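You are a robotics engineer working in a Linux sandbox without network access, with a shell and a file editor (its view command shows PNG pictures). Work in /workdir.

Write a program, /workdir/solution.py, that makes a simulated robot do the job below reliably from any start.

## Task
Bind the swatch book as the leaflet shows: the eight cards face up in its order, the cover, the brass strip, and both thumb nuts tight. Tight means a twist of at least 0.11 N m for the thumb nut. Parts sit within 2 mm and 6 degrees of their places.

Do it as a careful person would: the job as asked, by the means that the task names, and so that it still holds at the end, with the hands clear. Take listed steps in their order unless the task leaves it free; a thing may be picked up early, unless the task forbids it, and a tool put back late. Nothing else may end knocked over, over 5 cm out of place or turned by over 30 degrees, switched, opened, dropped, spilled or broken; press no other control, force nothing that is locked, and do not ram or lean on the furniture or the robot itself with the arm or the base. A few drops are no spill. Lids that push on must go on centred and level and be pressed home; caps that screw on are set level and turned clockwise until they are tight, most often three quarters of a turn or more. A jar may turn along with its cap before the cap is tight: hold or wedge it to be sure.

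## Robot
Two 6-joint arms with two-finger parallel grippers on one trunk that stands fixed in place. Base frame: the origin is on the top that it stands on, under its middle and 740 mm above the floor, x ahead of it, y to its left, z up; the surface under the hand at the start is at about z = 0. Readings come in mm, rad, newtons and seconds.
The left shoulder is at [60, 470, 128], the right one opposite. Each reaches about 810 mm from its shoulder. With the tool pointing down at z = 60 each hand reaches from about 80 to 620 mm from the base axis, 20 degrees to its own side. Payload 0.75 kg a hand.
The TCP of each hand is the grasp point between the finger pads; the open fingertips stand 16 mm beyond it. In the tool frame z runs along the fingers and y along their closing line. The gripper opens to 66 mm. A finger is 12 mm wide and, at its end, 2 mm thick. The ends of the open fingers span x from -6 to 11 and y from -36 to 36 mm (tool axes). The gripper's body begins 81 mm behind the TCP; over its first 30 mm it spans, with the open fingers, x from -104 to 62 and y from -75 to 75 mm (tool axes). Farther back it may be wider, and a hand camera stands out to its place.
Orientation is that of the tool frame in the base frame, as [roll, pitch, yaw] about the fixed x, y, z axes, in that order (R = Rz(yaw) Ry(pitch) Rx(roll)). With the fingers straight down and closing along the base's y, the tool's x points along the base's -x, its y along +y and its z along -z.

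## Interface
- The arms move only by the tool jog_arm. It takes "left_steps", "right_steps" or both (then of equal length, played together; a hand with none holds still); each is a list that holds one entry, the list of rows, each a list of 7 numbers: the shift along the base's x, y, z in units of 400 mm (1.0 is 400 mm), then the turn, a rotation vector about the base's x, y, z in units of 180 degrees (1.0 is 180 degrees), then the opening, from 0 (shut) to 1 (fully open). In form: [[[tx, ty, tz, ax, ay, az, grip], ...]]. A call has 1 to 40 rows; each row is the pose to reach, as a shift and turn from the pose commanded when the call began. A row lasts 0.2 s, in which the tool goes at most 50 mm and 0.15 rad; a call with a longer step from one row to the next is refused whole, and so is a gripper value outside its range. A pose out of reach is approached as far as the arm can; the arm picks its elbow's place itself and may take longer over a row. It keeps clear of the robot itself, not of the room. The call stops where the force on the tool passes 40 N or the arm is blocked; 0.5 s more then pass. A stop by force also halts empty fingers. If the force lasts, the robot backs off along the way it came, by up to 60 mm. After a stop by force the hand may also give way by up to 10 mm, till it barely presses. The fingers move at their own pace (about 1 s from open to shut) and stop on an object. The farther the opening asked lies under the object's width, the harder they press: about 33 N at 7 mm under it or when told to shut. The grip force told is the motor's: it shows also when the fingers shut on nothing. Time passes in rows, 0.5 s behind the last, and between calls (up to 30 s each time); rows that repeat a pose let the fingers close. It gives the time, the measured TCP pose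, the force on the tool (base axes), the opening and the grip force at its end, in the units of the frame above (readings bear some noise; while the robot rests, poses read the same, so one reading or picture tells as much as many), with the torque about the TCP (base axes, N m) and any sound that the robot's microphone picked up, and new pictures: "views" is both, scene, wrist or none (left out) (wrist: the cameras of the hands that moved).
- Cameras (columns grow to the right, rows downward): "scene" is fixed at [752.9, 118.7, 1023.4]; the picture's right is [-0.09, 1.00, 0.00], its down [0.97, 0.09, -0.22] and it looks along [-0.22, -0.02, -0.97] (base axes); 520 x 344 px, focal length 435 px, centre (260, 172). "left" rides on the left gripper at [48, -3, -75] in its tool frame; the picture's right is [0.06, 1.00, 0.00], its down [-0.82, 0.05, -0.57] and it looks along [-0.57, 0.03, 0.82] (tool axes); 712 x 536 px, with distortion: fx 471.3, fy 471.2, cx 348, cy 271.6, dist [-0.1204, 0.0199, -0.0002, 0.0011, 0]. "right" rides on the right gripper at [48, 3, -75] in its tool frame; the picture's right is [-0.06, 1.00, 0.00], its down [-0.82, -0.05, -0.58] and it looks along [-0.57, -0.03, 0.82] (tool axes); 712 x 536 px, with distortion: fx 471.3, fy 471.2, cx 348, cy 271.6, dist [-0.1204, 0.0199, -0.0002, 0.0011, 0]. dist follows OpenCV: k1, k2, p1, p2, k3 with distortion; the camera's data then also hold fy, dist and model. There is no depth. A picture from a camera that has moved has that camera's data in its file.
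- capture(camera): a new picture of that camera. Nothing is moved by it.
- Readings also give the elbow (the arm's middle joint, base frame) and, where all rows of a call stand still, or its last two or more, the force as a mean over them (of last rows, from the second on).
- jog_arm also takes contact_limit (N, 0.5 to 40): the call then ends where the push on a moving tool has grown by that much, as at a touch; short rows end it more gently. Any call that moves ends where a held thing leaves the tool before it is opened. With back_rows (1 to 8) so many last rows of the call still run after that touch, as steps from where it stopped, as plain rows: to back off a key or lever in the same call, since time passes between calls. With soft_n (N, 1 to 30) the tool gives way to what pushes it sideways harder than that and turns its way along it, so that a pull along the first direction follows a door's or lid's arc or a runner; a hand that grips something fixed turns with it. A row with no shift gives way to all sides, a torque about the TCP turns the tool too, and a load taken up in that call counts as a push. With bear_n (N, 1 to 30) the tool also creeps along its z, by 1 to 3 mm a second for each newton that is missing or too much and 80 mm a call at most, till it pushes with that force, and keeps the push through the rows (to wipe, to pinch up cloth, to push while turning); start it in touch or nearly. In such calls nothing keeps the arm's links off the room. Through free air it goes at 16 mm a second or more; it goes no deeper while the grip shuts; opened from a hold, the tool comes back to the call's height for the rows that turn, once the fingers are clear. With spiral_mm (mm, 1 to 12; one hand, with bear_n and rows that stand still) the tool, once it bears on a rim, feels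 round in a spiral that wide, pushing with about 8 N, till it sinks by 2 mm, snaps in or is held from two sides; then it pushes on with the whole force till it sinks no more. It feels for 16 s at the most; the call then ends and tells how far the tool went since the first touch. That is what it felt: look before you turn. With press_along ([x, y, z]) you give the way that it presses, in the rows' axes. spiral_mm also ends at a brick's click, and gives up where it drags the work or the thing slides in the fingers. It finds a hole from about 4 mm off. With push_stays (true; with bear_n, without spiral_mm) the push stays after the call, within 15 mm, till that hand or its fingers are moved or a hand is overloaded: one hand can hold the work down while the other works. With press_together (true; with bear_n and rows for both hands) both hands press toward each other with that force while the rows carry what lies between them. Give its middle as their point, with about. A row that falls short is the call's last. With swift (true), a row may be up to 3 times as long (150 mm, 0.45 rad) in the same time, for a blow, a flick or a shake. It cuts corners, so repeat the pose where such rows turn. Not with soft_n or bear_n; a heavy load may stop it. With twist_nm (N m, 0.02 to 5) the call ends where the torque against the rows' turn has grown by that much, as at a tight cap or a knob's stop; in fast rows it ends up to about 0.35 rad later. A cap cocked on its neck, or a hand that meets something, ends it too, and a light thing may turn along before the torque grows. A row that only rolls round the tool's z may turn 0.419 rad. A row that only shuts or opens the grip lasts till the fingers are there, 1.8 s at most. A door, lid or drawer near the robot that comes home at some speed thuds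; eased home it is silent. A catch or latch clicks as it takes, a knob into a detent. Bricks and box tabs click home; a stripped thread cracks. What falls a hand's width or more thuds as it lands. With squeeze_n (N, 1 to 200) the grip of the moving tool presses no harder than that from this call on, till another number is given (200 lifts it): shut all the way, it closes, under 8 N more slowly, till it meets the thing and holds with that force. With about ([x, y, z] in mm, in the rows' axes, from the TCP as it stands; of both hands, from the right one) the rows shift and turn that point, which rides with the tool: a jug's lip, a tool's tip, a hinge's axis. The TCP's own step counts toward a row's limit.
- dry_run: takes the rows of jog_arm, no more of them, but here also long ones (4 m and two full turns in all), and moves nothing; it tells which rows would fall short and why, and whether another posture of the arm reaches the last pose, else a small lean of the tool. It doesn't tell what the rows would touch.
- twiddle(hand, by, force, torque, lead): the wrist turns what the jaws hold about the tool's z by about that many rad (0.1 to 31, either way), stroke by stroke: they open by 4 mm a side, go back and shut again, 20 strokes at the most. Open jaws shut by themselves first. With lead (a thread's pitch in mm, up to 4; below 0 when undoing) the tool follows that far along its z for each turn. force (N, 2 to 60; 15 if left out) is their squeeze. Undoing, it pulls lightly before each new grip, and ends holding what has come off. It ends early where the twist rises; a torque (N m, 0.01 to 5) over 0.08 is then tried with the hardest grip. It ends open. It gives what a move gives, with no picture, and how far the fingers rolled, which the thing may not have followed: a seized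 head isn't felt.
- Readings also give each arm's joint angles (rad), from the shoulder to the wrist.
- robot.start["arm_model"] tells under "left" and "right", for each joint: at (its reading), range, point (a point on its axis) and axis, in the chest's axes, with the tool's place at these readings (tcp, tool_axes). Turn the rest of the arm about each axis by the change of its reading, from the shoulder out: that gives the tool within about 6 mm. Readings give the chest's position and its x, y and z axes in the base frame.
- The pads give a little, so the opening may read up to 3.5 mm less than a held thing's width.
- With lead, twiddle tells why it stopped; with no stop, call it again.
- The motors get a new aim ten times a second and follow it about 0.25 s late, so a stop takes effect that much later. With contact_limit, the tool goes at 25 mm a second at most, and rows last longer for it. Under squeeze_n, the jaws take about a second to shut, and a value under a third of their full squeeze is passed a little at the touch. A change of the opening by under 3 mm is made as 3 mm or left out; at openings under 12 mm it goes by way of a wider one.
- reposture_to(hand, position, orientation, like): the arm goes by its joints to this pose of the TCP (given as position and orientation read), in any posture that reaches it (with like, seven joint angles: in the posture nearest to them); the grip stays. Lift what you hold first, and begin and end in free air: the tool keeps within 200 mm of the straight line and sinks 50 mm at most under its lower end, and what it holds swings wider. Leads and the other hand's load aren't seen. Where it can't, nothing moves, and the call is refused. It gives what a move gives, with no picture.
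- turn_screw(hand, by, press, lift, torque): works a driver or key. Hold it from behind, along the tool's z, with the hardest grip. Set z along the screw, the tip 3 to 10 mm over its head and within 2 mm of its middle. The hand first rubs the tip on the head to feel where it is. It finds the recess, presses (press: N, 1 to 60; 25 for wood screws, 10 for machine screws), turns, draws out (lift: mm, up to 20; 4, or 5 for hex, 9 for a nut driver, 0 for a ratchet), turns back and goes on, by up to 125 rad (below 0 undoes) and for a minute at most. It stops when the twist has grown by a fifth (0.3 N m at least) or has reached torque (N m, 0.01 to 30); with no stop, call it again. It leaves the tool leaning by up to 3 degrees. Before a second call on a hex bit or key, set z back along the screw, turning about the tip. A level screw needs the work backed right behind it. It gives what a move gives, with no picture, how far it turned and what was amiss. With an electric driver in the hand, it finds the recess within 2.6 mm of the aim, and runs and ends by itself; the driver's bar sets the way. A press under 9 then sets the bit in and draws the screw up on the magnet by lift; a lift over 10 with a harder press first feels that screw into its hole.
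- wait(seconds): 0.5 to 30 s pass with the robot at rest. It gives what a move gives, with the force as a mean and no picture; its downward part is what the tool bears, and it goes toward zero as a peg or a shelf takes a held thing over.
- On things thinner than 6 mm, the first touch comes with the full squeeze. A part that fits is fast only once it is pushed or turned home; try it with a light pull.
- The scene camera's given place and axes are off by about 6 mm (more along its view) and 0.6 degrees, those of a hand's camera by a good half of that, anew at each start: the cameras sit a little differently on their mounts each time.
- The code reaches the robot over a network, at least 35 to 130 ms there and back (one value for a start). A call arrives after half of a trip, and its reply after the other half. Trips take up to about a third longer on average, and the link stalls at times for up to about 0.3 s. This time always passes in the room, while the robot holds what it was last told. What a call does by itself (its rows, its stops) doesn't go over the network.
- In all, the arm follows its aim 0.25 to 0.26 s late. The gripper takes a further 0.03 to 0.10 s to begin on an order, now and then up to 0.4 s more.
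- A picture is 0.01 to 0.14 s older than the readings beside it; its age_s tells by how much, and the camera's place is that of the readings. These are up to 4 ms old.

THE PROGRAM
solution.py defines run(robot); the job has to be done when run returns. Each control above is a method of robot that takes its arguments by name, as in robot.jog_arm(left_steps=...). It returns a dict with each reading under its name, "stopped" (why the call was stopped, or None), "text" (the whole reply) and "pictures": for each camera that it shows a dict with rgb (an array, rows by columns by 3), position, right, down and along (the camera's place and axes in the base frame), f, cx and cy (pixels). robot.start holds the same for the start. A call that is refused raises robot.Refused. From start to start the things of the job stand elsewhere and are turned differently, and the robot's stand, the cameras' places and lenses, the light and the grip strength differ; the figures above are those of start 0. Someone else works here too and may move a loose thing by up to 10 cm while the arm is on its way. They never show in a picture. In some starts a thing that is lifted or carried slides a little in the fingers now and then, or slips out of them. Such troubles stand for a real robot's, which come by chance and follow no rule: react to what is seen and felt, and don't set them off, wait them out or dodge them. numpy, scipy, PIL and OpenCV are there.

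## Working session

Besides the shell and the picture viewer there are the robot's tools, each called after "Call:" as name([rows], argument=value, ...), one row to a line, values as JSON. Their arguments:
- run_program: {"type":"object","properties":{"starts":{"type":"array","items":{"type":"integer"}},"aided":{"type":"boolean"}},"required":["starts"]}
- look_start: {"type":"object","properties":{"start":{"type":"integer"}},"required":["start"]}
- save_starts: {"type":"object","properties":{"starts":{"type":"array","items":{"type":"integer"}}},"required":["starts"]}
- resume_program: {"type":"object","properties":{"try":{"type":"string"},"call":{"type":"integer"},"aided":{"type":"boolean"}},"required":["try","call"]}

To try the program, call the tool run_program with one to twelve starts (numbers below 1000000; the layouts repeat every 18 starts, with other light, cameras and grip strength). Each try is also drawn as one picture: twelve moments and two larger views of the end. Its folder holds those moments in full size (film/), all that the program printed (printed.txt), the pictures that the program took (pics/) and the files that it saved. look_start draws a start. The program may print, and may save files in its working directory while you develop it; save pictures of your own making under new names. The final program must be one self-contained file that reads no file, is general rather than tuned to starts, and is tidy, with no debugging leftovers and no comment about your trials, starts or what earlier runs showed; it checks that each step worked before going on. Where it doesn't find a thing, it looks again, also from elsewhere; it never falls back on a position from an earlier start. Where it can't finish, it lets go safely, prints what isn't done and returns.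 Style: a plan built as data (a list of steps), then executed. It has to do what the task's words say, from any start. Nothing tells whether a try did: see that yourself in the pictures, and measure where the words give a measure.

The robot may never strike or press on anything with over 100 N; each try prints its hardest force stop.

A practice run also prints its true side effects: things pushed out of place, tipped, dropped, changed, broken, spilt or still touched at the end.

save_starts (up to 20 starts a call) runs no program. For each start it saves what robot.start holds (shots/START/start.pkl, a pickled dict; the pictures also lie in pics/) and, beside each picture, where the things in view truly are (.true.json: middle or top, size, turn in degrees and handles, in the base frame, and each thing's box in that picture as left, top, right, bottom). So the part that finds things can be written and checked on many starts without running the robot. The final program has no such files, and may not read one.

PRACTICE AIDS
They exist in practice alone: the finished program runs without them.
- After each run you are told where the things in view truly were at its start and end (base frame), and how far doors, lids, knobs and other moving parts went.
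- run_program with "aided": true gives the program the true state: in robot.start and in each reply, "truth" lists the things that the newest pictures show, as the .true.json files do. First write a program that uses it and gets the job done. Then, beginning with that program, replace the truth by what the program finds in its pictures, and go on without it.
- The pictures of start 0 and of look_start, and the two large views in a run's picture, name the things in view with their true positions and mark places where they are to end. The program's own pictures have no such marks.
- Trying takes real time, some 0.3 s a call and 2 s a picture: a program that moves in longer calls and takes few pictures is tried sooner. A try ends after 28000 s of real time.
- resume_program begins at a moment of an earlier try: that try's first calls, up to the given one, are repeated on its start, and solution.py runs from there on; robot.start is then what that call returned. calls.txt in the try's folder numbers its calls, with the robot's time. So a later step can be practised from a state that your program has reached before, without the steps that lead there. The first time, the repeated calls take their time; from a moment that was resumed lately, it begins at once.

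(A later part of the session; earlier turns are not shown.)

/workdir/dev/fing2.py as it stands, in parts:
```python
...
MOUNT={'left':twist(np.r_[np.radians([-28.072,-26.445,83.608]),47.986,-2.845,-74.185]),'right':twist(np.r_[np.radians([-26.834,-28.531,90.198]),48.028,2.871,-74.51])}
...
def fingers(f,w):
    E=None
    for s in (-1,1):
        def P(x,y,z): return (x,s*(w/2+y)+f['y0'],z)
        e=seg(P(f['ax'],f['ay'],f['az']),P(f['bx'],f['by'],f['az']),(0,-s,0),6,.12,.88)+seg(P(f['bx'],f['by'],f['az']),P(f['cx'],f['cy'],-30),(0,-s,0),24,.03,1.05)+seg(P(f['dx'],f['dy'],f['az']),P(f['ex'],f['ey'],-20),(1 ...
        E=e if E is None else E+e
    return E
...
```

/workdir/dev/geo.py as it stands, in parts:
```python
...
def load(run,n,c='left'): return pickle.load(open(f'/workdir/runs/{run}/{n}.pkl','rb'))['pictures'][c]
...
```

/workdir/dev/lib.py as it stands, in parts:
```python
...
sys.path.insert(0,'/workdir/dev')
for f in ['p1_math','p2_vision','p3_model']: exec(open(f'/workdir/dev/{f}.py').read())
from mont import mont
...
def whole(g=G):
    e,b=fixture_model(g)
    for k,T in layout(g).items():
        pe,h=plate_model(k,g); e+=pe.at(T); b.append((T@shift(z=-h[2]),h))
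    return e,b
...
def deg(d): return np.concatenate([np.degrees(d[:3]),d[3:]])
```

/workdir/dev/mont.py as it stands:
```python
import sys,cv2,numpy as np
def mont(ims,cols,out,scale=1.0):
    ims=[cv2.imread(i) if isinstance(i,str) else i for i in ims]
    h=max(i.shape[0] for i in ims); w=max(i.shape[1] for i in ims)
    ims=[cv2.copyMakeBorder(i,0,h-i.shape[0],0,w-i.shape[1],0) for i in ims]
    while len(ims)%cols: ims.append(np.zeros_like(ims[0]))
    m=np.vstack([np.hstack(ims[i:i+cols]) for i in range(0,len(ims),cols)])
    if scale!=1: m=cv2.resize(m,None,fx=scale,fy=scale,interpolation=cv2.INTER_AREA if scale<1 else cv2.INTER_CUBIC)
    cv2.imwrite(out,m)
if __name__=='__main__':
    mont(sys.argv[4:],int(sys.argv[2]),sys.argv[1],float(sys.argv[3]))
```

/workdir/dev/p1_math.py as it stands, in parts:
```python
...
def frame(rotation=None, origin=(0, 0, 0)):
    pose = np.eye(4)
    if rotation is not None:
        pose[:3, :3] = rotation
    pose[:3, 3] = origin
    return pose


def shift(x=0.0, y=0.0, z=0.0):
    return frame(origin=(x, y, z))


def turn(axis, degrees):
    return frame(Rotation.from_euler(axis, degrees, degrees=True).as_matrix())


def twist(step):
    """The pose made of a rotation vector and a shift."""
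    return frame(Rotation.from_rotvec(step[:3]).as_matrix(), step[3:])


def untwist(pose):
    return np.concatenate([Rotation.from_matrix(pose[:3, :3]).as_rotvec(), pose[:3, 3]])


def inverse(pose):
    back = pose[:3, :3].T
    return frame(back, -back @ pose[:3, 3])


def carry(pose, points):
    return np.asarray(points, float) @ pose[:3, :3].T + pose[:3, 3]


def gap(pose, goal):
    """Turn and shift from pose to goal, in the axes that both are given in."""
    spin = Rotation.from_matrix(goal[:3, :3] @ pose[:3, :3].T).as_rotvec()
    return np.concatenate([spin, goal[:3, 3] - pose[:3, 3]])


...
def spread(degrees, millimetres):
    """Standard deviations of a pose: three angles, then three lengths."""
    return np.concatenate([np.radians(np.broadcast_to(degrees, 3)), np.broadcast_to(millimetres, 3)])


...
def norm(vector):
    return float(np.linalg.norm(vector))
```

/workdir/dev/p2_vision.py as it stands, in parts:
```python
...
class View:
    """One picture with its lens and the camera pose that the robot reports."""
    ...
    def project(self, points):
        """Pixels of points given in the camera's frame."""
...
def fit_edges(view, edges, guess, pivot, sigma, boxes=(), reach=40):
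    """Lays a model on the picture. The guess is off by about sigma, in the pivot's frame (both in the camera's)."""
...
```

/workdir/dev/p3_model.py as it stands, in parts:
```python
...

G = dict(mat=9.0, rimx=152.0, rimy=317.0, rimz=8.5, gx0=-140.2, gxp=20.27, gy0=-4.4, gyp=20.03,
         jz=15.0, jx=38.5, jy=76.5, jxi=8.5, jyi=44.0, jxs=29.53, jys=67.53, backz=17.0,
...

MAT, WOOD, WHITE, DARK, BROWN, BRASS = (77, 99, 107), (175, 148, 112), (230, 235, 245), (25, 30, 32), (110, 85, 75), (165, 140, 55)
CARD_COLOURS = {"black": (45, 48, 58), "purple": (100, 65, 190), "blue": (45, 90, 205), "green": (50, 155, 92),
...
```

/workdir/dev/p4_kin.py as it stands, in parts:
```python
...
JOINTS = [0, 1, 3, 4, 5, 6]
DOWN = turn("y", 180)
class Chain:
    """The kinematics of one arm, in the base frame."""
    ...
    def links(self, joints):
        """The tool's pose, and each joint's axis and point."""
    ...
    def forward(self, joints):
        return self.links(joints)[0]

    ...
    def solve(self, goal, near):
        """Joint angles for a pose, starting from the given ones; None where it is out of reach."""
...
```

Call:
run_program(starts=[0,8,5], aided=true)

```text
start 0: the program ran to its end; ended at 127 s after 155 calls; force stops 0; side effects: none; picture: runs/005_start0/film.png
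truly, at the start (base frame, mm): black swatch card middle [380.0, -88.0, 18.0], turned 0.0 degrees; purple swatch card middle [540.0, 375.0, 18.0], turned 180.0 degrees; blue swatch card middle [380.0, -175.0, 18.0], turned 180.0 degrees; green swatch card middle [540.0, 288.0, 18.0], turned 0.0 degrees; yellow swatch card middle [540.0, -175.0, 18.0], turned 180.0 degrees; orange swatch card middle [380.0, 375.0, 18.0], turned 180.0 degrees; red swatch card middle [380.0, 288.0, 18.0], turned 0.0 degrees; pink swatch card middle [540.0, -88.0, 18.0], turned 180.0 degrees; swatch book cover middle [495.0, 100.0, 19.0], turned 90.0 degrees; brass strip middle [568.0, 100.0, 19.0], turned 90.0 degrees; thumb nut middle [315.0, -23.0, 16.0], turned -88.0 degrees; thumb nut middle [356.0, 217.0, 16.0], turned 23.0 degrees; swatch book leaflet middle [178.0, 74.0, 133.0], turned 93.0 degrees; swatch book back middle [385.0, 100.0, 32.0], turned 90.0 degrees; swatch work board middle [460.0, 100.0, 9.0], turned 90.0 degrees
truly, at the end (base frame, mm): black swatch card middle [380.0, -88.0, 18.0], turned 0.0 degrees; purple swatch card middle [540.0, 375.0, 18.0], turned 180.0 degrees; blue swatch card middle [380.0, -175.0, 18.0], turned 180.0 degrees; green swatch card middle [540.0, 288.0, 18.0], turned 0.0 degrees; yellow swatch card middle [540.0, -175.0, 18.0], turned 180.0 degrees; orange swatch card middle [380.0, 375.0, 18.0], turned 180.0 degrees; red swatch card middle [380.0, 288.0, 18.0], turned 0.0 degrees; pink swatch card middle [540.0, -88.0, 18.0], turned 180.0 degrees; swatch book cover middle [495.0, 100.0, 19.0], turned 90.0 degrees; brass strip middle [568.0, 100.0, 19.0], turned 90.0 degrees; thumb nut middle [315.0, -23.0, 16.0], turned -88.0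 degrees; thumb nut middle [356.0, 217.0, 16.0], turned 23.0 degrees; swatch book back middle [385.0, 100.0, 32.0], turned 90.0 degrees; swatch work board middle [460.0, 100.0, 9.0], turned 90.0 degrees; swatch book leaflet middle [178.0, 74.0, 133.0], turned 93.0 degrees

start 8: the program ran to its end; ended at 137 s after 155 calls; force stops 0; side effects: none; picture: runs/005_start8/film.png
truly, at the start (base frame, mm): black swatch card middle [380.0, -88.0, 18.0], turned 0.0 degrees; purple swatch card middle [540.0, 375.0, 18.0], turned 180.0 degrees; blue swatch card middle [380.0, -175.0, 18.0], turned 180.0 degrees; green swatch card middle [540.0, 288.0, 18.0], turned 0.0 degrees; yellow swatch card middle [540.0, -175.0, 18.0], turned 180.0 degrees; orange swatch card middle [380.0, 375.0, 18.0], turned 180.0 degrees; red swatch card middle [380.0, 288.0, 18.0], turned 0.0 degrees; pink swatch card middle [540.0, -88.0, 18.0], turned 180.0 degrees; swatch book cover middle [495.0, 100.0, 19.0], turned 90.0 degrees; brass strip middle [568.0, 100.0, 19.0], turned 90.0 degrees; thumb nut middle [500.0, -11.0, 16.0], turned -122.0 degrees; thumb nut middle [382.0, -4.0, 16.0], turned 41.0 degrees; swatch book leaflet middle [179.0, -1.0, 133.0], turned 94.0 degrees; swatch book back middle [385.0, 100.0, 32.0], turned 90.0 degrees; swatch work board middle [460.0, 100.0, 9.0], turned 90.0 degrees
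truly, at the end (base frame, mm): black swatch card middle [380.0, -88.0, 18.0], turned 0.0 degrees; purple swatch card middle [540.0, 375.0, 18.0], turned 180.0 degrees; blue swatch card middle [380.0, -175.0, 18.0], turned 180.0 degrees; green swatch card middle [540.0, 288.0, 18.0], turned 0.0 degrees; yellow swatch card middle [540.0, -175.0, 18.0], turned 180.0 degrees; orange swatch card middle [380.0, 375.0, 18.0], turned 180.0 degrees; red swatch card middle [380.0, 288.0, 18.0], turned 0.0 degrees; pink swatch card middle [540.0, -88.0, 18.0], turned 180.0 degrees; swatch book cover middle [495.0, 100.0, 19.0], turned 90.0 degrees; brass strip middle [568.0, 100.0, 19.0], turned 90.0 degrees; thumb nut middle [500.0, -11.0, 16.0], turned -122.0 degrees; thumb nut middle [382.0, -4.0, 16.0], turned 41.0 degrees; swatch book back middle [385.0, 100.0, 32.0], turned 90.0 degrees; swatch work board middle [460.0, 100.0, 9.0], turned 90.0 degrees; swatch book leaflet middle [179.0, -1.0, 133.0], turned 94.0 degrees

start 5: the program ran to its end; ended at 127 s after 155 calls; force stops 0; side effects: none; picture: runs/005_start5/film.png
truly, at the start (base frame, mm): black swatch card middle [380.0, -138.0, 18.0], turned 0.0 degrees; purple swatch card middle [540.0, 325.0, 18.0], turned 180.0 degrees; blue swatch card middle [380.0, -225.0, 18.0], turned 180.0 degrees; green swatch card middle [540.0, 238.0, 18.0], turned 0.0 degrees; yellow swatch card middle [540.0, -225.0, 18.0], turned 180.0 degrees; orange swatch card middle [380.0, 325.0, 18.0], turned 180.0 degrees; red swatch card middle [380.0, 238.0, 18.0], turned 0.0 degrees; pink swatch card middle [540.0, -138.0, 18.0], turned 180.0 degrees; swatch book cover middle [495.0, 50.0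, 19.0], turned 90.0 degrees; brass strip middle [568.0, 50.0, 19.0], turned 90.0 degrees; thumb nut middle [350.0, 159.0, 16.0], turned -111.0 degrees; thumb nut middle [505.0, -73.0, 16.0], turned -165.0 degrees; swatch book back middle [385.0, 50.0, 32.0], turned 90.0 degrees; swatch book leaflet middle [174.0, 22.0, 133.0], turned 88.0 degrees; swatch work board middle [460.0, 50.0, 9.0], turned 90.0 degrees
truly, at the end (base frame, mm): black swatch card middle [380.0, -138.0, 18.0], turned 0.0 degrees; purple swatch card middle [540.0, 325.0, 18.0], turned 180.0 degrees; blue swatch card middle [380.0, -225.0, 18.0], turned 180.0 degrees; green swatch card middle [540.0, 238.0, 18.0], turned 0.0 degrees; yellow swatch card middle [540.0, -225.0, 18.0], turned 180.0 degrees; orange swatch card middle [380.0, 325.0, 18.0], turned 180.0 degrees; red swatch card middle [380.0, 238.0, 18.0], turned 0.0 degrees; pink swatch card middle [540.0, -138.0, 18.0], turned 180.0 degrees; swatch book cover middle [495.0, 50.0, 19.0], turned 90.0 degrees; brass strip middle [568.0, 50.0, 19.0], turned 90.0 degrees; thumb nut middle [350.0, 159.0, 16.0], turned -111.0 degrees; thumb nut middle [505.0, -73.0, 16.0], turned -165.0 degrees; swatch book back middle [385.0, 50.0, 32.0], turned 90.0 degrees; swatch work board middle [460.0, 50.0, 9.0], turned 90.0 degrees; swatch book leaflet middle [174.0, 22.0, 133.0], turned 88.0 degrees
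```

```bash
cd /workdir/dev; sed -i "s/'p3_model'\]/'p3_model','p4_kin']/" lib.py; cat > an3.py <<'EOF'
from lib import *
def tool(s,h): return frame(Rotation.from_euler('xyz',s[h+'_orientation']).as_matrix(),s[h+'_position'])
for run in ('005_start0','005_start8','005_start5'):
    D=pickle.load(open(f'../runs/{run}/log.pkl','rb')); st=D['start']
    chest=frame(np.array(st['chest axes']).T,st['chest position'])
    for h in ('left','right'):
        ch=Chain(st['arm_model'][h],chest); L=[e for e in D['log'] if e['hand']==h]
        Q=np.array([np.array(e[h+'_joint angles'])[JOINTS] for e in L])
        fk=np.array([deg(gap(ch.forward(q),tool(e,h))) for q,e in zip(Q,L)])
        Qm=np.array([ch.solve(tool(e,h),q) for q,e in zip(Q,L)])
        Qc=[ch.solve(e['cmd'],q) for q,e in zip(Q,L)]
        print(run,h,'fk',fk.mean(0),fk.std(0),'dq',(Qm-Q).std(0)*1000)
        S=[i for i,e in enumerate(L) if e['tag']=='stair']
        lag=np.array([Qc[i]-Qm[i] for i in S])*1000
        print('   half band',(lag[35]-lag[21])/2,'centre',(lag[35]+lag[21])/2)
        if run.endswith('t0') and h=='left':
            for i in S[4:36]: print('   ',(Qc[i]-Qc[S[0]])*1000,(Qm[i]-Qm[S[0]])*1000,L[i][h+'_force'])
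            for i,e in enumerate(L):
                if e['tag']=='survey': print('  s',np.sign(Qm[i]-Qm[i-1]).astype(int),(Qc[i]-Qm[i])*1000,Qm[i])
EOF
python3 an3.py
```

```text
005_start0 left fk [ 0.    0.01  0.   -0.14  0.13  0.08] [0.05 0.06 0.06 0.24 0.24 0.31] dq [0.55 0.72 1.19 1.06 1.29 1.15]
   half band [ 6.46 11.04 -6.51  2.05  0.77  3.72] centre [ -7.93  -4.49  -6.91  26.26  -6.02 -27.69]
    [ 12.  12. -16.  24.  24.  24.] [11.38  9.38  1.18 21.14 25.34 19.82] [-8.0, 7.8, -1.8]
    [ 15.  15. -20.  30.  30.  30.] [14.2  16.25 -9.83 22.71 39.01 28.61] [-7.6, 8.3, -0.9]
    [ 18.  18. -24.  36.  36.  36.] [16.53 15.14 -7.87 32.79 36.5  33.5 ] [-7.2, 8.3, -1.9]
    [ 21.  21. -28.  42.  42.  42.] [ 20.45  18.01 -10.03  36.73  44.59  40.38] [-8.7, 8.8, -1.1]
    [ 18.  18. -24.  36.  36.  36.] [ 20.2   18.7  -12.58  38.91  42.51  39.24] [-2.1, 2.4, 1.1]
    [ 15.  15. -20.  30.  30.  30.] [ 20.86  19.44 -12.86  31.06  34.69  38.65] [0.3, -1.3, 1.2]
    [ 12.  12. -16.  24.  24.  24.] [ 20.12  19.21 -12.75  27.96  34.25  28.86] [1.2, -3.1, 0.4]
    [  9.   9. -12.  18.  18.  18.] [ 19.17  18.88 -12.42  21.89  30.84  26.94] [1.6, -2.5, 0.4]
    [ 6.  6. -8. 12. 12. 12.] [ 17.34  18.42 -11.05  10.77  20.02  24.95] [6.3, -5.7, 1.5]
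    [ 3.  3. -4.  6.  6.  6.] [14.12 18.46 -5.97  7.38 15.27 18.8 ] [8.2, -6.9, 1.0]
    [-0. -0.  0.  0. -0. -0.] [10.49 18.53  1.6   4.25  2.14  7.58] [8.8, -9.2, -1.5]
    [-3. -3.  4. -6. -6. -6.] [10.21 17.15  3.97 -9.89 -0.17  7.22] [9.1, -9.7, -1.6]
    [ -6.  -6.   8. -12. -12. -12.] [ 2.29 16.28  7.1  -8.94 -1.52 -7.77] [9.1, -9.9, -0.6]
    [ -9.  -9.  12. -18. -18. -18.] [  1.3   13.83  10.2  -15.1  -10.56  -9.84] [9.2, -9.8, 0.0]
    [-12. -12.  16. -24. -24. -24.] [ -3.39   7.25  15.71 -17.89 -17.04 -18.62] [10.1, -9.7, -0.7]
    [-15. -15.  20. -30. -30. -30.] [ -3.65   6.61  17.11 -30.41 -21.54 -19.98] [7.5, -7.2, -0.1]
    [-18. -18.  24. -36. -36. -36.] [ -6.05   4.61  20.83 -34.34 -29.69 -26.74] [9.5, -8.5, -0.7]
    [-21. -21.  28. -42. -42. -42.] [-10.    -1.53  30.96 -35.34 -39.18 -37.26] [8.5, -8.6, -1.1]
    [-18. -18.  24. -36. -36. -36.] [-11.24  -2.17  32.15 -32.72 -38.12 -37.35] [5.6, -5.7, -1.0]
    [-15. -15.  20. -30. -30. -30.] [-11.76  -2.43  32.6  -27.89 -31.12 -33.48] [0.3, 0.4, -3.5]
    [-12. -12.  16. -24. -24. -24.] [-11.47  -2.08  31.24 -25.85 -24.52 -26.82] [0.7, 0.5, -3.7]
    [ -9.  -9.  12. -18. -18. -18.] [-11.26  -2.47  27.37 -22.31 -13.89 -22.02] [-4.1, 6.0, -2.1]
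    [ -6.  -6.   8. -12. -12. -12.] [ -3.95  -2.4   26.31 -20.43 -13.61  -6.86] [-5.6, 6.1, -2.8]
    [-3. -3.  4. -6. -6. -6.] [ -3.28  -2.51  22.81 -10.44  -5.33  -8.36] [-6.9, 6.5, -2.4]
    [ 0. -0.  0. -0. -0.  0.] [-0.21 -3.14 21.89 -2.54 -4.43 -7.94] [-7.5, 7.2, -0.7]
    [ 3.  3. -4.  6.  6.  6.] [ 0.37  1.46 12.72  7.43  4.8  -0.93] [-5.6, 5.3, -1.0]
    [ 6.  6. -8. 12. 12. 12.] [ 6.93  3.7   6.41  7.86 15.78  9.85] [-8.4, 8.4, -1.6]
    [  9.   9. -12.  18.  18.  18.] [ 7.05  4.84  5.56 19.66 18.83 12.03] [-5.8, 6.9, -0.8]
    [ 12.  12. -16.  24.  24.  24.] [12.31 10.91 -2.86 18.02 28.04 24.27] [-8.6, 8.6, -1.7]
    [ 15.  15. -20.  30.  30.  30.] [11.85 13.98 -8.13 30.79 37.15 24.43] [-7.6, 6.8, -0.9]
    [ 18.  18. -24.  36.  36.  36.] [ 17.78  17.16 -10.92  32.78  43.18  34.31] [-8.1, 8.3, -1.4]
    [ 21.  21. -28.  42.  42.  42.] [ 19.08  18.39 -12.02  44.55  43.28  39.3 ] [-7.6, 7.3, -0.4]
  s [ 1  1 -1  1  1  1] [ -1.75  17.59 -25.    -4.12   3.62 -11.86] [0.33 0.23 1.4  0.12 1.84 0.35]
  s [ 1  1  1  1 -1  1] [ 11.45  21.82 -15.29  -3.72   1.82   9.89] [0.41 0.37 1.61 0.18 1.55 0.37]
  s [-1 -1  1 -1 -1 -1] [  5.28  -0.56 -12.15 -11.82   1.14   0.54] [0.23 0.31 1.74 0.11 1.53 0.2 ]
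  s [-1  1 -1 -1 -1 -1] [ -2.09   8.37 -23.35 -16.06  -3.36   1.55] [0.2  0.51 1.35 0.02 1.31 0.19]
  s [ 1 -1  1 -1 -1  1] [  5.94  -8.   -17.82 -18.64   5.24  19.94] [ 0.4   0.45  1.49 -0.1   0.99  0.44]
  s [ 1 -1 -1  1  1  1] [  0.35  -1.07 -37.92   1.13  14.44   1.94] [ 0.64  0.32  1.4  -0.    1.44  0.64]
  s [ 1  1 -1  1 -1  1] [ -1.77  13.85 -33.21  -0.16  10.45  -0.12] [0.85 0.49 1.28 0.   1.39 0.85]
  s [-1  1 -1  1 -1 -1] [  1.96   0.6   -6.03 -19.69 -14.38   7.64] [ 0.85  0.51  1.27  0.02  1.38 -0.73]
  s [ 1  1 -1 -1  1  1] [ 10.42  -0.21 -10.91 -21.46 -10.08   5.66] [ 0.92  0.74  0.91 -0.19  1.79 -0.66]
  s [-1 -1  1  1 -1 -1] [  3.56 -23.88   7.18  -5.49 -23.45   3.35] [ 0.74  0.38  1.55  0.31  1.03 -0.96]
  s [ 1  1 -1 -1  1  1] [  4.07  17.17 -40.19   0.17  18.34  10.65] [0.85 0.48 1.26 0.   1.41 0.84]
  s [ 1  1  1 -1 -1  1] [ -2.87  -0.46   4.39  15.54 -15.83  -0.65] [ 0.85  0.51  1.26 -0.02  1.38  2.42]
  s [-1  1  1  1 -1 -1] [ -4.88  10.77 -26.15  39.24  -3.41 -30.73] [0.54 0.58 1.27 0.47 1.08 1.94]
  s [-1  1 -1  1  1 -1] [ -4.81  16.79 -43.45  32.06  11.57 -19.58] [0.46 0.8  0.92 0.55 1.2  1.9 ]
  s [ 1 -1  1 -1 -1  1] [ -5.1  -18.65   4.9   27.15  -8.64 -24.7 ] [0.73 0.32 1.56 0.36 1.02 2.15]
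  s [-1  1  1  1 -1 -1] [ -4.4    2.27   9.01  36.59 -12.76 -38.83] [0.73 0.33 1.61 0.37 0.95 2.13]
005_start0 right fk [ 0.   -0.01  0.02 -0.15  0.13  0.16] [0.07 0.05 0.05 0.33 0.27 0.42] dq [0.67 1.12 1.99 1.06 1.76 1.15]
   half band [ 4.65 12.18 -1.75  7.24 -1.38 -1.24] centre [ -8.6   -7.75   2.07  42.33 -19.78 -40.07]
005_start8 left fk [ 0.01 -0.    0.02 -0.18  0.15 -0.02] [0.05 0.06 0.06 0.27 0.22 0.31] dq [0.63 0.77 1.02 1.17 1.03 1.22]
   half band [ 2.1  10.18 -6.66  4.95  2.78  0.8 ] centre [ -8.23  -8.91  -1.7   29.08 -11.99 -24.43]
005_start8 right fk [ 0.01 -0.01  0.02 -0.18  0.05 -0.03] [0.05 0.06 0.06 0.35 0.28 0.4 ] dq [0.68 0.95 1.7  0.93 1.31 1.  ]
   half band [ 6.5  14.03 -5.3   1.87  0.08  5.01] centre [-10.   -16.37  16.95  43.9  -27.04 -38.68]
005_start5 left fk [0.   0.01 0.03 0.24 0.03 0.16] [0.06 0.06 0.05 0.28 0.31 0.34] dq [0.74 0.83 1.23 0.99 1.08 1.18]
   half band [  6.05  14.92 -10.51   0.25   4.27   7.22] centre [-12.04 -17.83  14.77  51.32 -33.13 -46.44]
005_start5 right fk [ 0.    0.    0.03  0.27 -0.02  0.16] [0.06 0.06 0.05 0.33 0.31 0.46] dq [0.75 0.75 1.32 1.03 1.32 1.08]
   half band [ 4.43 14.31 -7.13  5.37  4.34  5.11] centre [ -7.87  -8.51  10.57  44.9  -26.11 -41.04]
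```

```bash
cd /workdir/dev; python3 - <<'EOF'
import pickle,re
g=pickle.load(open('g2.pkl','rb')); f=pickle.load(open('f.pkl','rb'))
s=open('p3_model.py').read()
a=s.index('G = dict('); b=s.index('MAT, WOOD')
g.update(gx0=-138.78,gy0=-3.84)
s=s[:a]+'G = dict('+', '.join(f'{k}={float(v):.3f}' for k,v in g.items())+')\n\n'+s[b:]
open('p3_model.py','w').write(s)
EOF
cat > an4.py <<'EOF'
from lib import *
from fing2 import fingers,MOUNT
f=pickle.load(open('f.pkl','rb'))
for k in 'ax bx cx dx ex'.split(): f[k]-=1.08
def fing(w):
    E=fingers({**f,'y0':0},w); E.point[:,2]-=3.6; return E
def block(v,M,w):
    for s in (-1,1):
        P=np.array([(8,0,16.5),(-2,0,16.5),(-22,5,-36),(-22,40,-50),(16,19.5,-23.6),(20,60,-40),(8.5,2,16.5)],float); P[:,1]=s*(P[:,1]+w/2)
        cv2.fillConvexPoly(v.blocked,cv2.convexHull(v.project(carry(inverse(M),P)).astype(np.int32)),1)
    v.blocked=cv2.dilate(v.blocked,np.ones((7,7),np.uint8))
def tool(s,h): return frame(Rotation.from_euler('xyz',s[h+'_orientation']).as_matrix(),s[h+'_position'])
E,B=whole(); res={}
if __name__=='__main__':
  for run in ('005_start0','005_start8','005_start5'):
    D=pickle.load(open(f'../runs/{run}/log.pkl','rb')); st=D['start']; Bd=shift(460,D['y0'],0)
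    for h in ('left','right'):
        v=View(st['pictures'][h]); M=inverse(fit_edges(v,fing(st[h+'_width']),inverse(MOUNT[h]),np.eye(4),spread(.35,4),(),60).pose)
        block(v,M,66); g=inverse(tool(st,h)@M)@Bd
        ft=fit_edges(v,E,g,np.eye(4),spread(3.5,6),B,80)
        err=inverse(tool(st,h))@Bd@inverse(ft.pose)@inverse(M); rows=[(st,Bd@inverse(ft.pose)@inverse(M),ft.share)]
        print(run,h,deg(untwist(err)),round(ft.share,2))
        for e in D['log']:
            if e['hand']!=h or 'pic' not in e: continue
            v=View(e['pic']); block(v,M,66); best=None
            for er,sg in ((err,spread(2,5)),(np.eye(4),spread(3.5,6)),(err,spread(4,6))):
                ft=fit_edges(v,E,inverse(tool(e,h)@er@M)@Bd,np.eye(4),sg,B,70)
                if best is None or ft.found>best.found: best=ft
                if ft.share>.7: break
            ft=best; T=Bd@inverse(ft.pose)@inverse(M); err=inverse(tool(e,h))@T; rows.append(({k:x for k,x in e.items() if k!='pic'},T,ft.share))
            if run.endswith('8'): print('   ',e['tag'],deg(gap(tool(e,h),T)),int(ft.found),round(ft.share,2))
        res[run,h]=(st['arm_model'][h],frame(np.array(st['chest axes']).T,st['chest position']),[({k:x for k,x in e.items() if k!='pictures'},T,s) for e,T,s in rows]); print([round(r[2],2) for r in rows])
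  pickle.dump(res,open('true.pkl','wb'))
EOF
python3 an4.py
```

```text
005_start0 left [ 3.85 -0.97 -1.32  4.5  -7.21 -0.52] 0.73
[0.73, 0.91, 0.91, 0.88, 0.91, 0.97, 0.88, 0.79, 0.76, 0.77, 0.72, 0.8, 0.74, 0.91, 0.86, 0.8, 0.88, 0.89, 0.84, 0.9]
005_start0 right [-1.11  0.83 -0.22 -0.4  -0.74 -0.53] 0.74
[0.74, 0.89, 0.85, 0.89, 0.82, 0.92, 0.94, 0.83, 0.72, 0.77, 0.82, 0.84, 0.89, 0.9, 0.95, 0.92, 0.93]
005_start8 left [ 1.15  1.07  2.76  2.13  0.27 -0.34] 0.78
    survey [-2.51  0.75 -2.06 -0.34 -0.16  1.07] 942 0.92
    survey [-2.54  0.89 -1.36 -0.23 -0.69  0.91] 425 0.96
    survey [-2.64  0.47 -1.41 -0.69 -0.82  1.23] 308 0.93
    survey [-1.48  0.35 -1.86 -0.11  0.3   0.06] 203 0.94
    survey [-0.73  0.75 -1.69 -0.4   2.07 -0.2 ] 208 0.96
    survey [-1.13  1.3  -2.   -1.34  0.92  1.04] 565 0.88
    survey [-1.    1.23 -2.01 -0.49  1.23  0.84] 423 0.8
    survey [-0.89  1.33 -2.08  0.01  1.68  0.82] 498 0.73
    survey [-0.73  2.27 -1.86 -0.5   2.37  0.39] 211 0.86
    survey [-1.19  0.35 -1.65  0.32  0.91  1.36] 584 0.75
    survey [-0.9   1.41 -1.76 -0.95  1.4   1.25] 427 0.79
    survey [-0.8   1.16 -2.   -0.18  1.28  0.41] 556 0.82
    survey [-1.5  -0.22 -1.76  1.6   0.5   2.73] 293 0.94
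    survey [-1.45 -0.56 -1.66  2.01  1.32  3.48] 306 0.9
    survey [-0.96 -0.13 -1.61  0.43  1.56  1.32] 295 0.89
    survey [-0.98 -0.12 -1.6   0.85  0.75  1.55] 225 0.92
    stair [-1.07 -0.18 -1.51  1.1   0.68  2.26] 203 0.93
    stair [-0.8  -0.22 -1.58  0.86  1.27  1.62] 224 0.93
    stair [-1.11 -0.08 -1.63  1.03  0.63  1.9 ] 200 0.91
[0.78, 0.92, 0.96, 0.93, 0.94, 0.96, 0.88, 0.8, 0.73, 0.86, 0.75, 0.79, 0.82, 0.94, 0.9, 0.89, 0.92, 0.93, 0.93, 0.91]
005_start8 right [-8.96  6.35 -0.54  9.47 -0.62 -8.66] 0.76
    survey [11.8   3.   -0.15 -2.24  0.54 19.86] 898 0.8
    survey [10.54  4.86 -3.81 -2.33  4.05 15.4 ] 400 0.83
    survey [10.6   3.23 -5.39 -1.31  6.9  13.14] 395 0.82
    survey [ 7.13  6.45 -4.51 -8.56 -8.19 -1.49] 588 0.82
    survey [ 9.65  3.44 -3.85 -3.74 -5.94  2.76] 231 0.91
    survey [ 8.92  4.85 -2.84 -4.13 -8.27  0.56] 262 0.91
    survey [ 9.25  6.17 -2.07 -7.65  0.54 10.1 ] 618 0.79
    survey [ 9.03  5.17 -3.86  3.8  -2.73 21.02] 777 0.72
    survey [ 8.59  5.48 -3.79  7.86 -5.72 24.35] 620 0.74
    survey [ 9.13  6.27 -2.2  -7.38  0.28 10.23] 626 0.78
    survey [ 8.81  4.81 -4.23  0.65 -0.49 17.04] 441 0.79
    survey [ 8.34  5.37 -3.34  7.31 -5.86 24.44] 357 0.85
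    survey [ 8.07  5.37 -3.69  7.12 -6.32 23.24] 301 0.86
    stair [ 7.99  5.56 -3.85  7.18 -4.99 24.7 ] 208 0.88
    stair [ 8.14  5.28 -3.96  7.62 -6.72 22.72] 288 0.85
    stair [ 7.9   5.74 -3.77  6.98 -5.24 24.64] 216 0.88
[0.76, 0.8, 0.83, 0.82, 0.82, 0.91, 0.91, 0.79, 0.72, 0.74, 0.78, 0.79, 0.85, 0.86, 0.88, 0.85, 0.88]
005_start5 left [ 0.63 -0.21 -6.51  1.21 -1.43  0.84] 0.84
[0.84, 0.91, 0.92, 0.92, 0.94, 0.96, 0.86, 0.74, 0.71, 0.86, 0.74, 0.72, 0.75, 0.93, 0.86, 0.81, 0.84, 0.87, 0.85, 0.88]
005_start5 right [ 3.6  -1.96  3.41 -3.93 -1.93  5.2 ] 0.81
[0.81, 0.89, 0.89, 0.88, 0.82, 0.96, 0.92, 0.82, 0.7, 0.75, 0.81, 0.87, 0.84, 0.91, 0.95, 0.92, 0.93]
```

```bash
cd /workdir/dev; cat > an5.py <<'EOF'
from lib import *
from scipy.optimize import least_squares
def tool(s,h): return frame(Rotation.from_euler('xyz',s[h+'_orientation']).as_matrix(),s[h+'_position'])
res=pickle.load(open('true.pkl','rb'))
def torque(ch,q):
    T,ax,pt=ch.links(q); tau=np.zeros(6)
    masses=[(1,(pt[1]+pt[2])/2,1.0),(2,(pt[2]+pt[4])/2,0.9),(3,pt[4],0.3),(5,carry(T,(0,0,-110)),0.9)]
    for k,c,m in masses:
        for j in range(k+1): tau[j]+=ax[j]@np.cross(c-pt[j],(0,0,-9.81e-3*m))
    return tau
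for (run,h),(am,chest,rows) in res.items():
    ch=Chain(am,chest); Q=np.array([np.array(e[h+'_joint angles'])[JOINTS] for e,_,_ in rows]); Q=np.array([(q+ch.solve(tool(e,h),q))/2 for q,(e,_,_) in zip(Q,rows)])
    TAU=np.array([torque(ch,q) for q in Q]); S=np.vstack([np.zeros(6),np.tanh(np.diff(Q,axis=0)/.02)])
    print(run,h)
    for name,use in (('off',[0,1,2]),('off+flex',[0,1,2,3]),('off+flex+lash',[0,1,2,3,4]),('+sign tau',[0,1,2,3,4,5]),('+gain',[0,1,2,3,4,6])):
        sg=np.array([[.05]*6,list(spread(.3,1)),list(spread(.3,.5)),[.02]*6,[.01]*6,[.01]*6,[.02]*6])*np.array([1 if i in use else 1e-6 for i in range(7)])[:,None]
        def r(x,raw=False):
            p=x.reshape(7,6)*sg
            o=np.array([gap(twist(p[1])@ch.forward(q+p[0]+p[3]*t+p[4]*s+p[5]*np.tanh(t/.1)+p[6]*(q-Q.mean(0)))@twist(p[2]),T) for q,t,s,(_,T,_) in zip(Q,TAU,S,rows)])
            return o if raw else np.r_[(o/spread(.1,.4)).ravel(),x]
        s=least_squares(r,np.zeros(42)); p=s.x.reshape(7,6)*sg
        print('  ',name,deg(r(s.x,True).std(0)), *( ['off',np.degrees(p[0]),'flex',np.degrees(p[3]),'lash',np.degrees(p[4])] if name=='off+flex+lash' else [np.degrees(p[use[-1]])] if len(use)>5 else []))
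EOF
python3 an5.py
```

```text
005_start0 left
   off [0.05 0.08 0.04 0.2  0.19 0.32]
   off+flex [0.05 0.08 0.04 0.2  0.19 0.32]
   off+flex+lash [0.05 0.07 0.04 0.21 0.18 0.29] off [ 0.51 -0.4   0.32  1.45 -3.16  1.23] flex [-0.    0.01 -0.03  0.04 -0.15  0.  ] lash [ 0.01  0.01  0.01  0.02  0.03 -0.01]
   +sign tau [0.05 0.07 0.04 0.21 0.18 0.29] [-0.   -0.02  0.01 -0.01 -0.05 -0.  ]
   +gain [0.05 0.07 0.04 0.21 0.17 0.29] [ 0.04  0.12 -0.1  -0.18 -0.07 -0.  ]
005_start0 right
   off [0.04 0.07 0.03 0.25 0.22 0.23]
   off+flex [0.04 0.06 0.03 0.25 0.21 0.23]
   off+flex+lash [0.04 0.06 0.03 0.24 0.2  0.21] off [-0.46 -0.38  0.6   1.14 -0.41 -0.26] flex [ 0.   -0.   -0.01 -0.09 -0.17  0.  ] lash [ 0.01  0.01  0.01 -0.01  0.    0.02]
   +sign tau [0.04 0.06 0.03 0.25 0.2  0.21] [-0.   -0.02  0.02 -0.05  0.03  0.  ]
   +gain [0.04 0.06 0.03 0.24 0.2  0.2 ] [-0.    0.09 -0.02  0.1  -0.1  -0.  ]
005_start8 left
   off [0.1  0.11 0.08 0.3  0.28 0.33]
   off+flex [0.09 0.11 0.08 0.29 0.26 0.33]
   off+flex+lash [0.08 0.1  0.07 0.26 0.24 0.24] off [-0.62 -0.06 -0.33  1.45  0.38 -2.72] flex [-0.    0.    0.09 -0.18 -0.04 -0.  ] lash [0.01 0.03 0.06 0.05 0.06 0.04]
   +sign tau [0.08 0.09 0.07 0.28 0.23 0.23] [-0.   -0.   -0.01  0.12 -0.06 -0.01]
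   +gain [0.08 0.09 0.07 0.23 0.24 0.24] [ 0.09 -0.14  0.06 -0.38  0.07 -0.  ]
005_start8 right
   off [0.23 0.27 0.15 0.8  0.67 1.45]
   off+flex [0.23 0.26 0.12 0.82 0.64 1.38]
   off+flex+lash [0.2  0.25 0.11 0.76 0.67 1.3 ] off [-2.47 -0.9  -2.1  10.07 -2.55 -1.95] flex [ 0.   -0.01  0.65  0.   -0.06 -0.  ] lash [0.01 0.02 0.13 0.05 0.04 0.09]
   +sign tau [0.19 0.25 0.11 0.79 0.66 1.28] [-0.   -0.04 -0.08 -0.23  0.21 -0.01]
   +gain [0.18 0.21 0.11 0.77 0.7  1.25] [-0.02  1.72  0.23  0.75 -0.59  0.03]
005_start5 left
   off [0.08 0.08 0.06 0.12 0.2  0.26]
   off+flex [0.07 0.08 0.06 0.15 0.19 0.26]
   off+flex+lash [0.07 0.07 0.06 0.14 0.2  0.27] off [-0.12  0.32  0.08  0.52 -0.52  6.31] flex [-0.   -0.    0.01 -0.2   0.05  0.  ] lash [0.   0.01 0.01 0.01 0.04 0.03]
   +sign tau [0.07 0.06 0.06 0.15 0.2  0.27] [0.   0.01 0.   0.11 0.02 0.  ]
   +gain [0.07 0.06 0.06 0.15 0.2  0.25] [ 0.01  0.18 -0.04 -0.49 -0.1   0.01]
005_start5 right
   off [0.04 0.06 0.04 0.3  0.39 0.21]
   off+flex [0.04 0.05 0.04 0.28 0.38 0.18]
   off+flex+lash [0.04 0.05 0.04 0.27 0.36 0.17] off [-0.02  0.98  0.85 -2.93  1.05  3.14] flex [ 0.   -0.   -0.09  0.23 -0.03  0.  ] lash [-0.01  0.   -0.01  0.02  0.   -0.01]
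   +sign tau [0.03 0.05 0.04 0.28 0.36 0.18] [ 0.    0.04  0.04 -0.18 -0.02  0.01]
   +gain [0.05 0.05 0.04 0.27 0.27 0.17] [-0.32  0.02  0.02  0.07  0.11 -0.  ]
```

```bash
cd /workdir/dev; cat > an6.py <<'EOF'
from lib import *
from scipy.optimize import least_squares
def tool(s,h): return frame(Rotation.from_euler('xyz',s[h+'_orientation']).as_matrix(),s[h+'_position'])
res=pickle.load(open('true.pkl','rb'))
for (run,h),(am,chest,rows) in res.items():
    ch=Chain(am,chest); Q0=np.array([np.array(e[h+'_joint angles'])[JOINTS] for e,_,_ in rows]); Q1=np.array([ch.solve(tool(e,h),q) for q,(e,_,_) in zip(Q0,rows)])
    for nm,Q in (('joints',Q0),('pose',Q1)):
        sg=np.array([[.2]*6,list(spread(.001,.001)),list(spread(1,3))])
        def r(x,raw=False):
            p=x.reshape(3,6)*sg
            o=np.array([gap(twist(p[1])@ch.forward(q+p[0])@twist(p[2]),T) for q,(_,T,_) in zip(Q,rows)])
            return o if raw else np.r_[(o/spread(.1,.4)).ravel(),x]
        s=least_squares(r,np.zeros(18)); p=s.x.reshape(3,6)*sg
        print(run,h,nm,deg(r(s.x,True).std(0)),np.degrees(p[0]),deg(p[2]))
    if run.endswith('8') and h=='right':
        for o in r(s.x,True): print('     ',deg(o))
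EOF
python3 an6.py
```

```text
005_start0 left joints [0.11 0.11 0.18 1.04 1.93 1.28] [ 0.04 -1.69  2.45  1.66 -4.04  1.6 ] [ 0.28  0.02 -0.01  0.72  0.8   0.19]
005_start0 left pose [0.1  0.09 0.17 1.03 1.89 1.16] [ 0.04 -1.68  2.39  1.67 -3.99  1.6 ] [ 0.27  0.03 -0.01  0.71  0.79  0.47]
005_start0 right joints [0.07 0.09 0.05 0.36 0.32 0.48] [-0.47 -0.37  0.46  1.24 -0.41 -0.34] [-0.21 -0.04 -0.   -0.02  0.07  0.61]
005_start0 right pose [0.06 0.07 0.05 0.2  0.28 0.12] [-0.49 -0.3   0.44  1.25 -0.46 -0.32] [-0.19 -0.05 -0.    0.02 -0.24  0.05]
005_start8 left joints [0.11 0.13 0.08 0.52 0.42 0.39] [-0.67 -0.1   0.    1.5   0.4  -2.89] [ 0.07  0.01  0.02 -0.06  0.12  0.44]
005_start8 left pose [0.1  0.12 0.09 0.4  0.4  0.36] [-0.68 -0.1  -0.02  1.52  0.39 -2.92] [ 0.06  0.01  0.02 -0.07  0.08  0.5 ]
005_start8 right joints [0.2  0.31 0.3  2.04 1.78 1.62] [-3.21 -3.26  4.36 10.58 -3.59 -2.31] [-0.34 -0.27 -0.02 -1.3  -1.4  -0.  ]
005_start8 right pose [0.2  0.3  0.29 2.04 1.74 1.72] [-3.24 -3.23  4.36 10.58 -3.62 -2.3 ] [-0.33 -0.25 -0.02 -1.15 -1.56 -0.22]
      [ 0.15 -0.04 -0.41 -2.13 -1.64  0.35]
      [ 0.84 -1.18 -0.23  0.67 -2.5   3.94]
      [-0.02  0.15  0.13 -1.87 -1.72 -3.58]
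      [ 0.01  0.11  0.49  2.13 -1.11 -1.4 ]
      [ 0.11 -0.39 -0.35  1.74  4.87  2.08]
      [ 0.23  0.06 -0.22  3.17  0.66 -1.31]
      [ 0.08 -0.1  -0.66 -0.3  -0.93 -2.62]
      [ 0.13 -0.01 -0.21 -1.99 -0.61  0.21]
      [ 0.23 -0.25  0.25 -1.16 -1.31 -0.15]
      [ 0.17 -0.4  -0.06 -4.31 -3.19 -2.08]
      [ 0.07  0.01 -0.4  -1.71 -0.78  0.29]
      [0.39 0.09 0.13 3.62 1.33 1.15]
      [ 0.49 -0.09  0.08 -0.1  -0.85 -0.09]
      [ 0.3  -0.05  0.16 -1.32 -1.42 -1.08]
      [ 0.29 -0.1   0.12 -1.62 -1.6  -1.14]
      [ 0.4  -0.04  0.09 -0.8  -1.38 -0.38]
      [ 0.21  0.09  0.21 -1.89 -1.76 -1.24]
005_start5 left joints [0.12 0.09 0.07 0.35 0.46 0.63] [-0.06 -0.19  0.41  0.31 -0.57  6.46] [ 0.21 -0.06 -0.05  0.27 -0.12  0.17]
005_start5 left pose [0.12 0.08 0.07 0.36 0.36 0.51] [-0.04 -0.2   0.46  0.28 -0.6   6.46] [ 0.23 -0.01 -0.05  0.41 -0.03  0.26]
005_start5 right joints [0.14 0.1  0.2  0.91 1.39 1.04] [ 0.67  1.69 -1.51 -3.74  1.76  3.2 ] [-0.2  -0.13  0.02  0.76  0.83 -2.54]
005_start5 right pose [0.14 0.11 0.19 0.8  1.39 0.99] [ 0.7   1.63 -1.48 -3.78  1.78  3.25] [-0.21 -0.09  0.02  0.73  0.69 -2.23]
```

```bash
cd /workdir/dev; sed -i 's/list(spread(.001,.001))/list(spread(2,10))/; s/o=np.array(\[gap(twist(p\[1\])@/S=shift(60,470 if h=="left" else -470,0); o=np.array([gap(S@twist(p[1])@inverse(S)@/; s/np.degrees(p\[0\]),deg(p\[2\]))/np.degrees(p[0]),deg(p[1]),deg(p[2]))/; s/if run.endswith(.8.) and h==.right./if 0/' an6.py; python3 an6.py
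cat > e4.py <<'EOF'
import pickle
def tool(s,h): return frame(Rotation.from_euler('xyz',s[h+'_orientation']).as_matrix(),s[h+'_position'])
def run(robot):
    np.set_printoptions(linewidth=200,suppress=True,precision=2)
    st=robot.start; last=[st]; log=[]
    cmd={h:tool(st,h) for h in ('left','right')}
    def go(h,T,tag,n=None,hold=0,**kw):
        d=gap(cmd[h],T); n=n or max(1,int(math.ceil(max(norm(d[3:])/40,norm(d[:3])/.14))))
        rows=[[float(v) for v in (*(d[3:]*(i+1)/n/400),*(d[:3]*(i+1)/n/math.pi),1.0)] for i in range(n)]
        o=robot.jog_arm(**{h+'_steps':[rows+[rows[-1]]*hold]},**kw); cmd[h]=T; last[0]=o
        g=gap(T,tool(o,h)); log.append((tag,np.r_[np.degrees(g[:3]),g[3:]],np.array(o[h+'_joint angles'])[JOINTS],o['clock']))
    def P(x,y,z,yaw,lean): return shift(x,y,z)@turn('z',yaw)@DOWN@turn('y',lean)
    go('right',P(330,-250,220,0,0),'park')
    h='left'; go(h,P(400,200,200,45,10),'m'); go(h,P(385,100,130,90,25),'m'); T=P(385,100,100,90,25); go(h,T,'m')
    for i in range(5): go(h,T,'zero')
    for i in range(3):
        o=robot.wait(seconds=.5); g=gap(T,tool(o,h)); log.append(('wait',np.r_[np.degrees(g[:3]),g[3:]],np.array(o[h+'_joint angles'])[JOINTS],o['clock']))
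    for i in range(8): go(h,shift(0,0,25)@T,'up'); go(h,T,'fast')
    for i in range(8): go(h,shift(0,0,25)@T,'up'); go(h,T,'slow',10)
    for i in range(8): go(h,shift(0,0,25)@T,'up'); go(h,T,'hold',2,4)
    for i in range(16): go(h,shift(0,0,-.5*(i+1))@T,'half')
    for i in range(12): go(h,shift(0,0,-8-.05*(i+1))@T,'tiny')
    for tag in ('zero','wait','half','tiny'):
        for l in log:
            if l[0]==tag: print(tag,l[1],l[2]*1000)
    for tag in ('fast','slow','hold'):
        a=np.array([l[1] for l in log if l[0]==tag]); print(tag,a.mean(0),a.std(0),np.array([l[2] for l in log if l[0]==tag]).std(0)*1000)
EOF
cat p1_math.py p4_kin.py e4.py > ../solution.py
```

```text
005_start0 left joints [0.06 0.09 0.06 0.25 0.21 0.43] [-0.56 -0.3   0.12  1.43 -3.2   1.21] [ -0.14   0.21   0.02 -10.98   0.27  -0.38] [ 0.22 -0.02 -0.01  0.23  0.   -0.15]
005_start0 left pose [0.04 0.09 0.04 0.17 0.2  0.23] [-0.56 -0.25  0.15  1.42 -3.18  1.21] [ -0.22   0.14   0.02 -10.53  -0.16  -0.56] [ 0.21 -0.02 -0.01  0.22  0.03  0.04]
005_start0 right joints [0.06 0.08 0.05 0.34 0.31 0.41] [-0.39 -0.32  0.5   1.08 -0.45 -0.27] [ 0.16  0.08 -0.01  0.11  0.19  0.22] [-0.21 -0.05 -0.    0.04  0.13  0.72]
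005_start0 right pose [0.05 0.07 0.04 0.19 0.19 0.13] [-0.4  -0.32  0.55  1.15 -0.45 -0.24] [ 0.13  0.01 -0.01  0.7   0.24 -0.6 ] [-0.19 -0.05 -0.    0.09 -0.21 -0.01]
005_start8 left joints [0.11 0.12 0.08 0.37 0.32 0.39] [-0.41  0.02  0.03  1.51  0.39 -2.66] [-0.09 -0.15  0.01  1.8   1.41 -0.55] [0.1  0.01 0.02 0.22 0.01 0.25]
005_start8 left pose [0.09 0.11 0.09 0.28 0.27 0.33] [-0.46  0.04  0.07  1.49  0.35 -2.72] [-0.17 -0.16  0.01  1.72  0.8  -0.37] [ 0.08  0.01  0.02  0.17 -0.02  0.35]
005_start8 right joints [0.21 0.28 0.15 0.63 0.75 1.41] [-3.05  0.23  0.7  10.33 -2.81 -1.87] [ 0.85 -0.53 -0.09 -6.07 -7.59  2.91] [-0.24 -0.22 -0.01 -0.01  0.14  0.02]
005_start8 right pose [0.22 0.29 0.15 0.59 0.68 1.47] [-3.06  0.43  0.71 10.3  -2.92 -1.87] [ 0.96 -0.57 -0.09 -5.99 -7.64  3.72] [-0.22 -0.2  -0.01  0.13  0.    0.03]
005_start5 left joints [0.08 0.09 0.07 0.2  0.26 0.34] [-0.17  0.27  0.11  0.61 -0.47  6.33] [ 0.05 -0.44  0.   -0.    0.63  0.02] [ 0.15 -0.04 -0.05  0.09 -0.06  0.29]
005_start5 left pose [0.08 0.08 0.06 0.17 0.22 0.23] [-0.11  0.34  0.1   0.53 -0.45  6.38] [-0.05 -0.46  0.    0.11  0.6  -0.51] [ 0.18 -0.   -0.05  0.32 -0.01  0.12]
005_start5 right joints [0.05 0.06 0.05 0.36 0.4  0.37] [ 0.83  0.88  0.62 -2.89  1.05  3.15] [-0.2  -1.07  0.02  9.45  1.98  1.07] [-0.16 -0.05  0.02  0.41  0.1  -0.48]
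005_start5 right pose [0.05 0.06 0.04 0.27 0.29 0.21] [ 0.81  0.66  0.63 -2.93  1.13  3.17] [-0.29 -0.99  0.02  9.08  2.18  0.46] [-0.18 -0.01  0.02  0.34 -0.08 -0.37]
```

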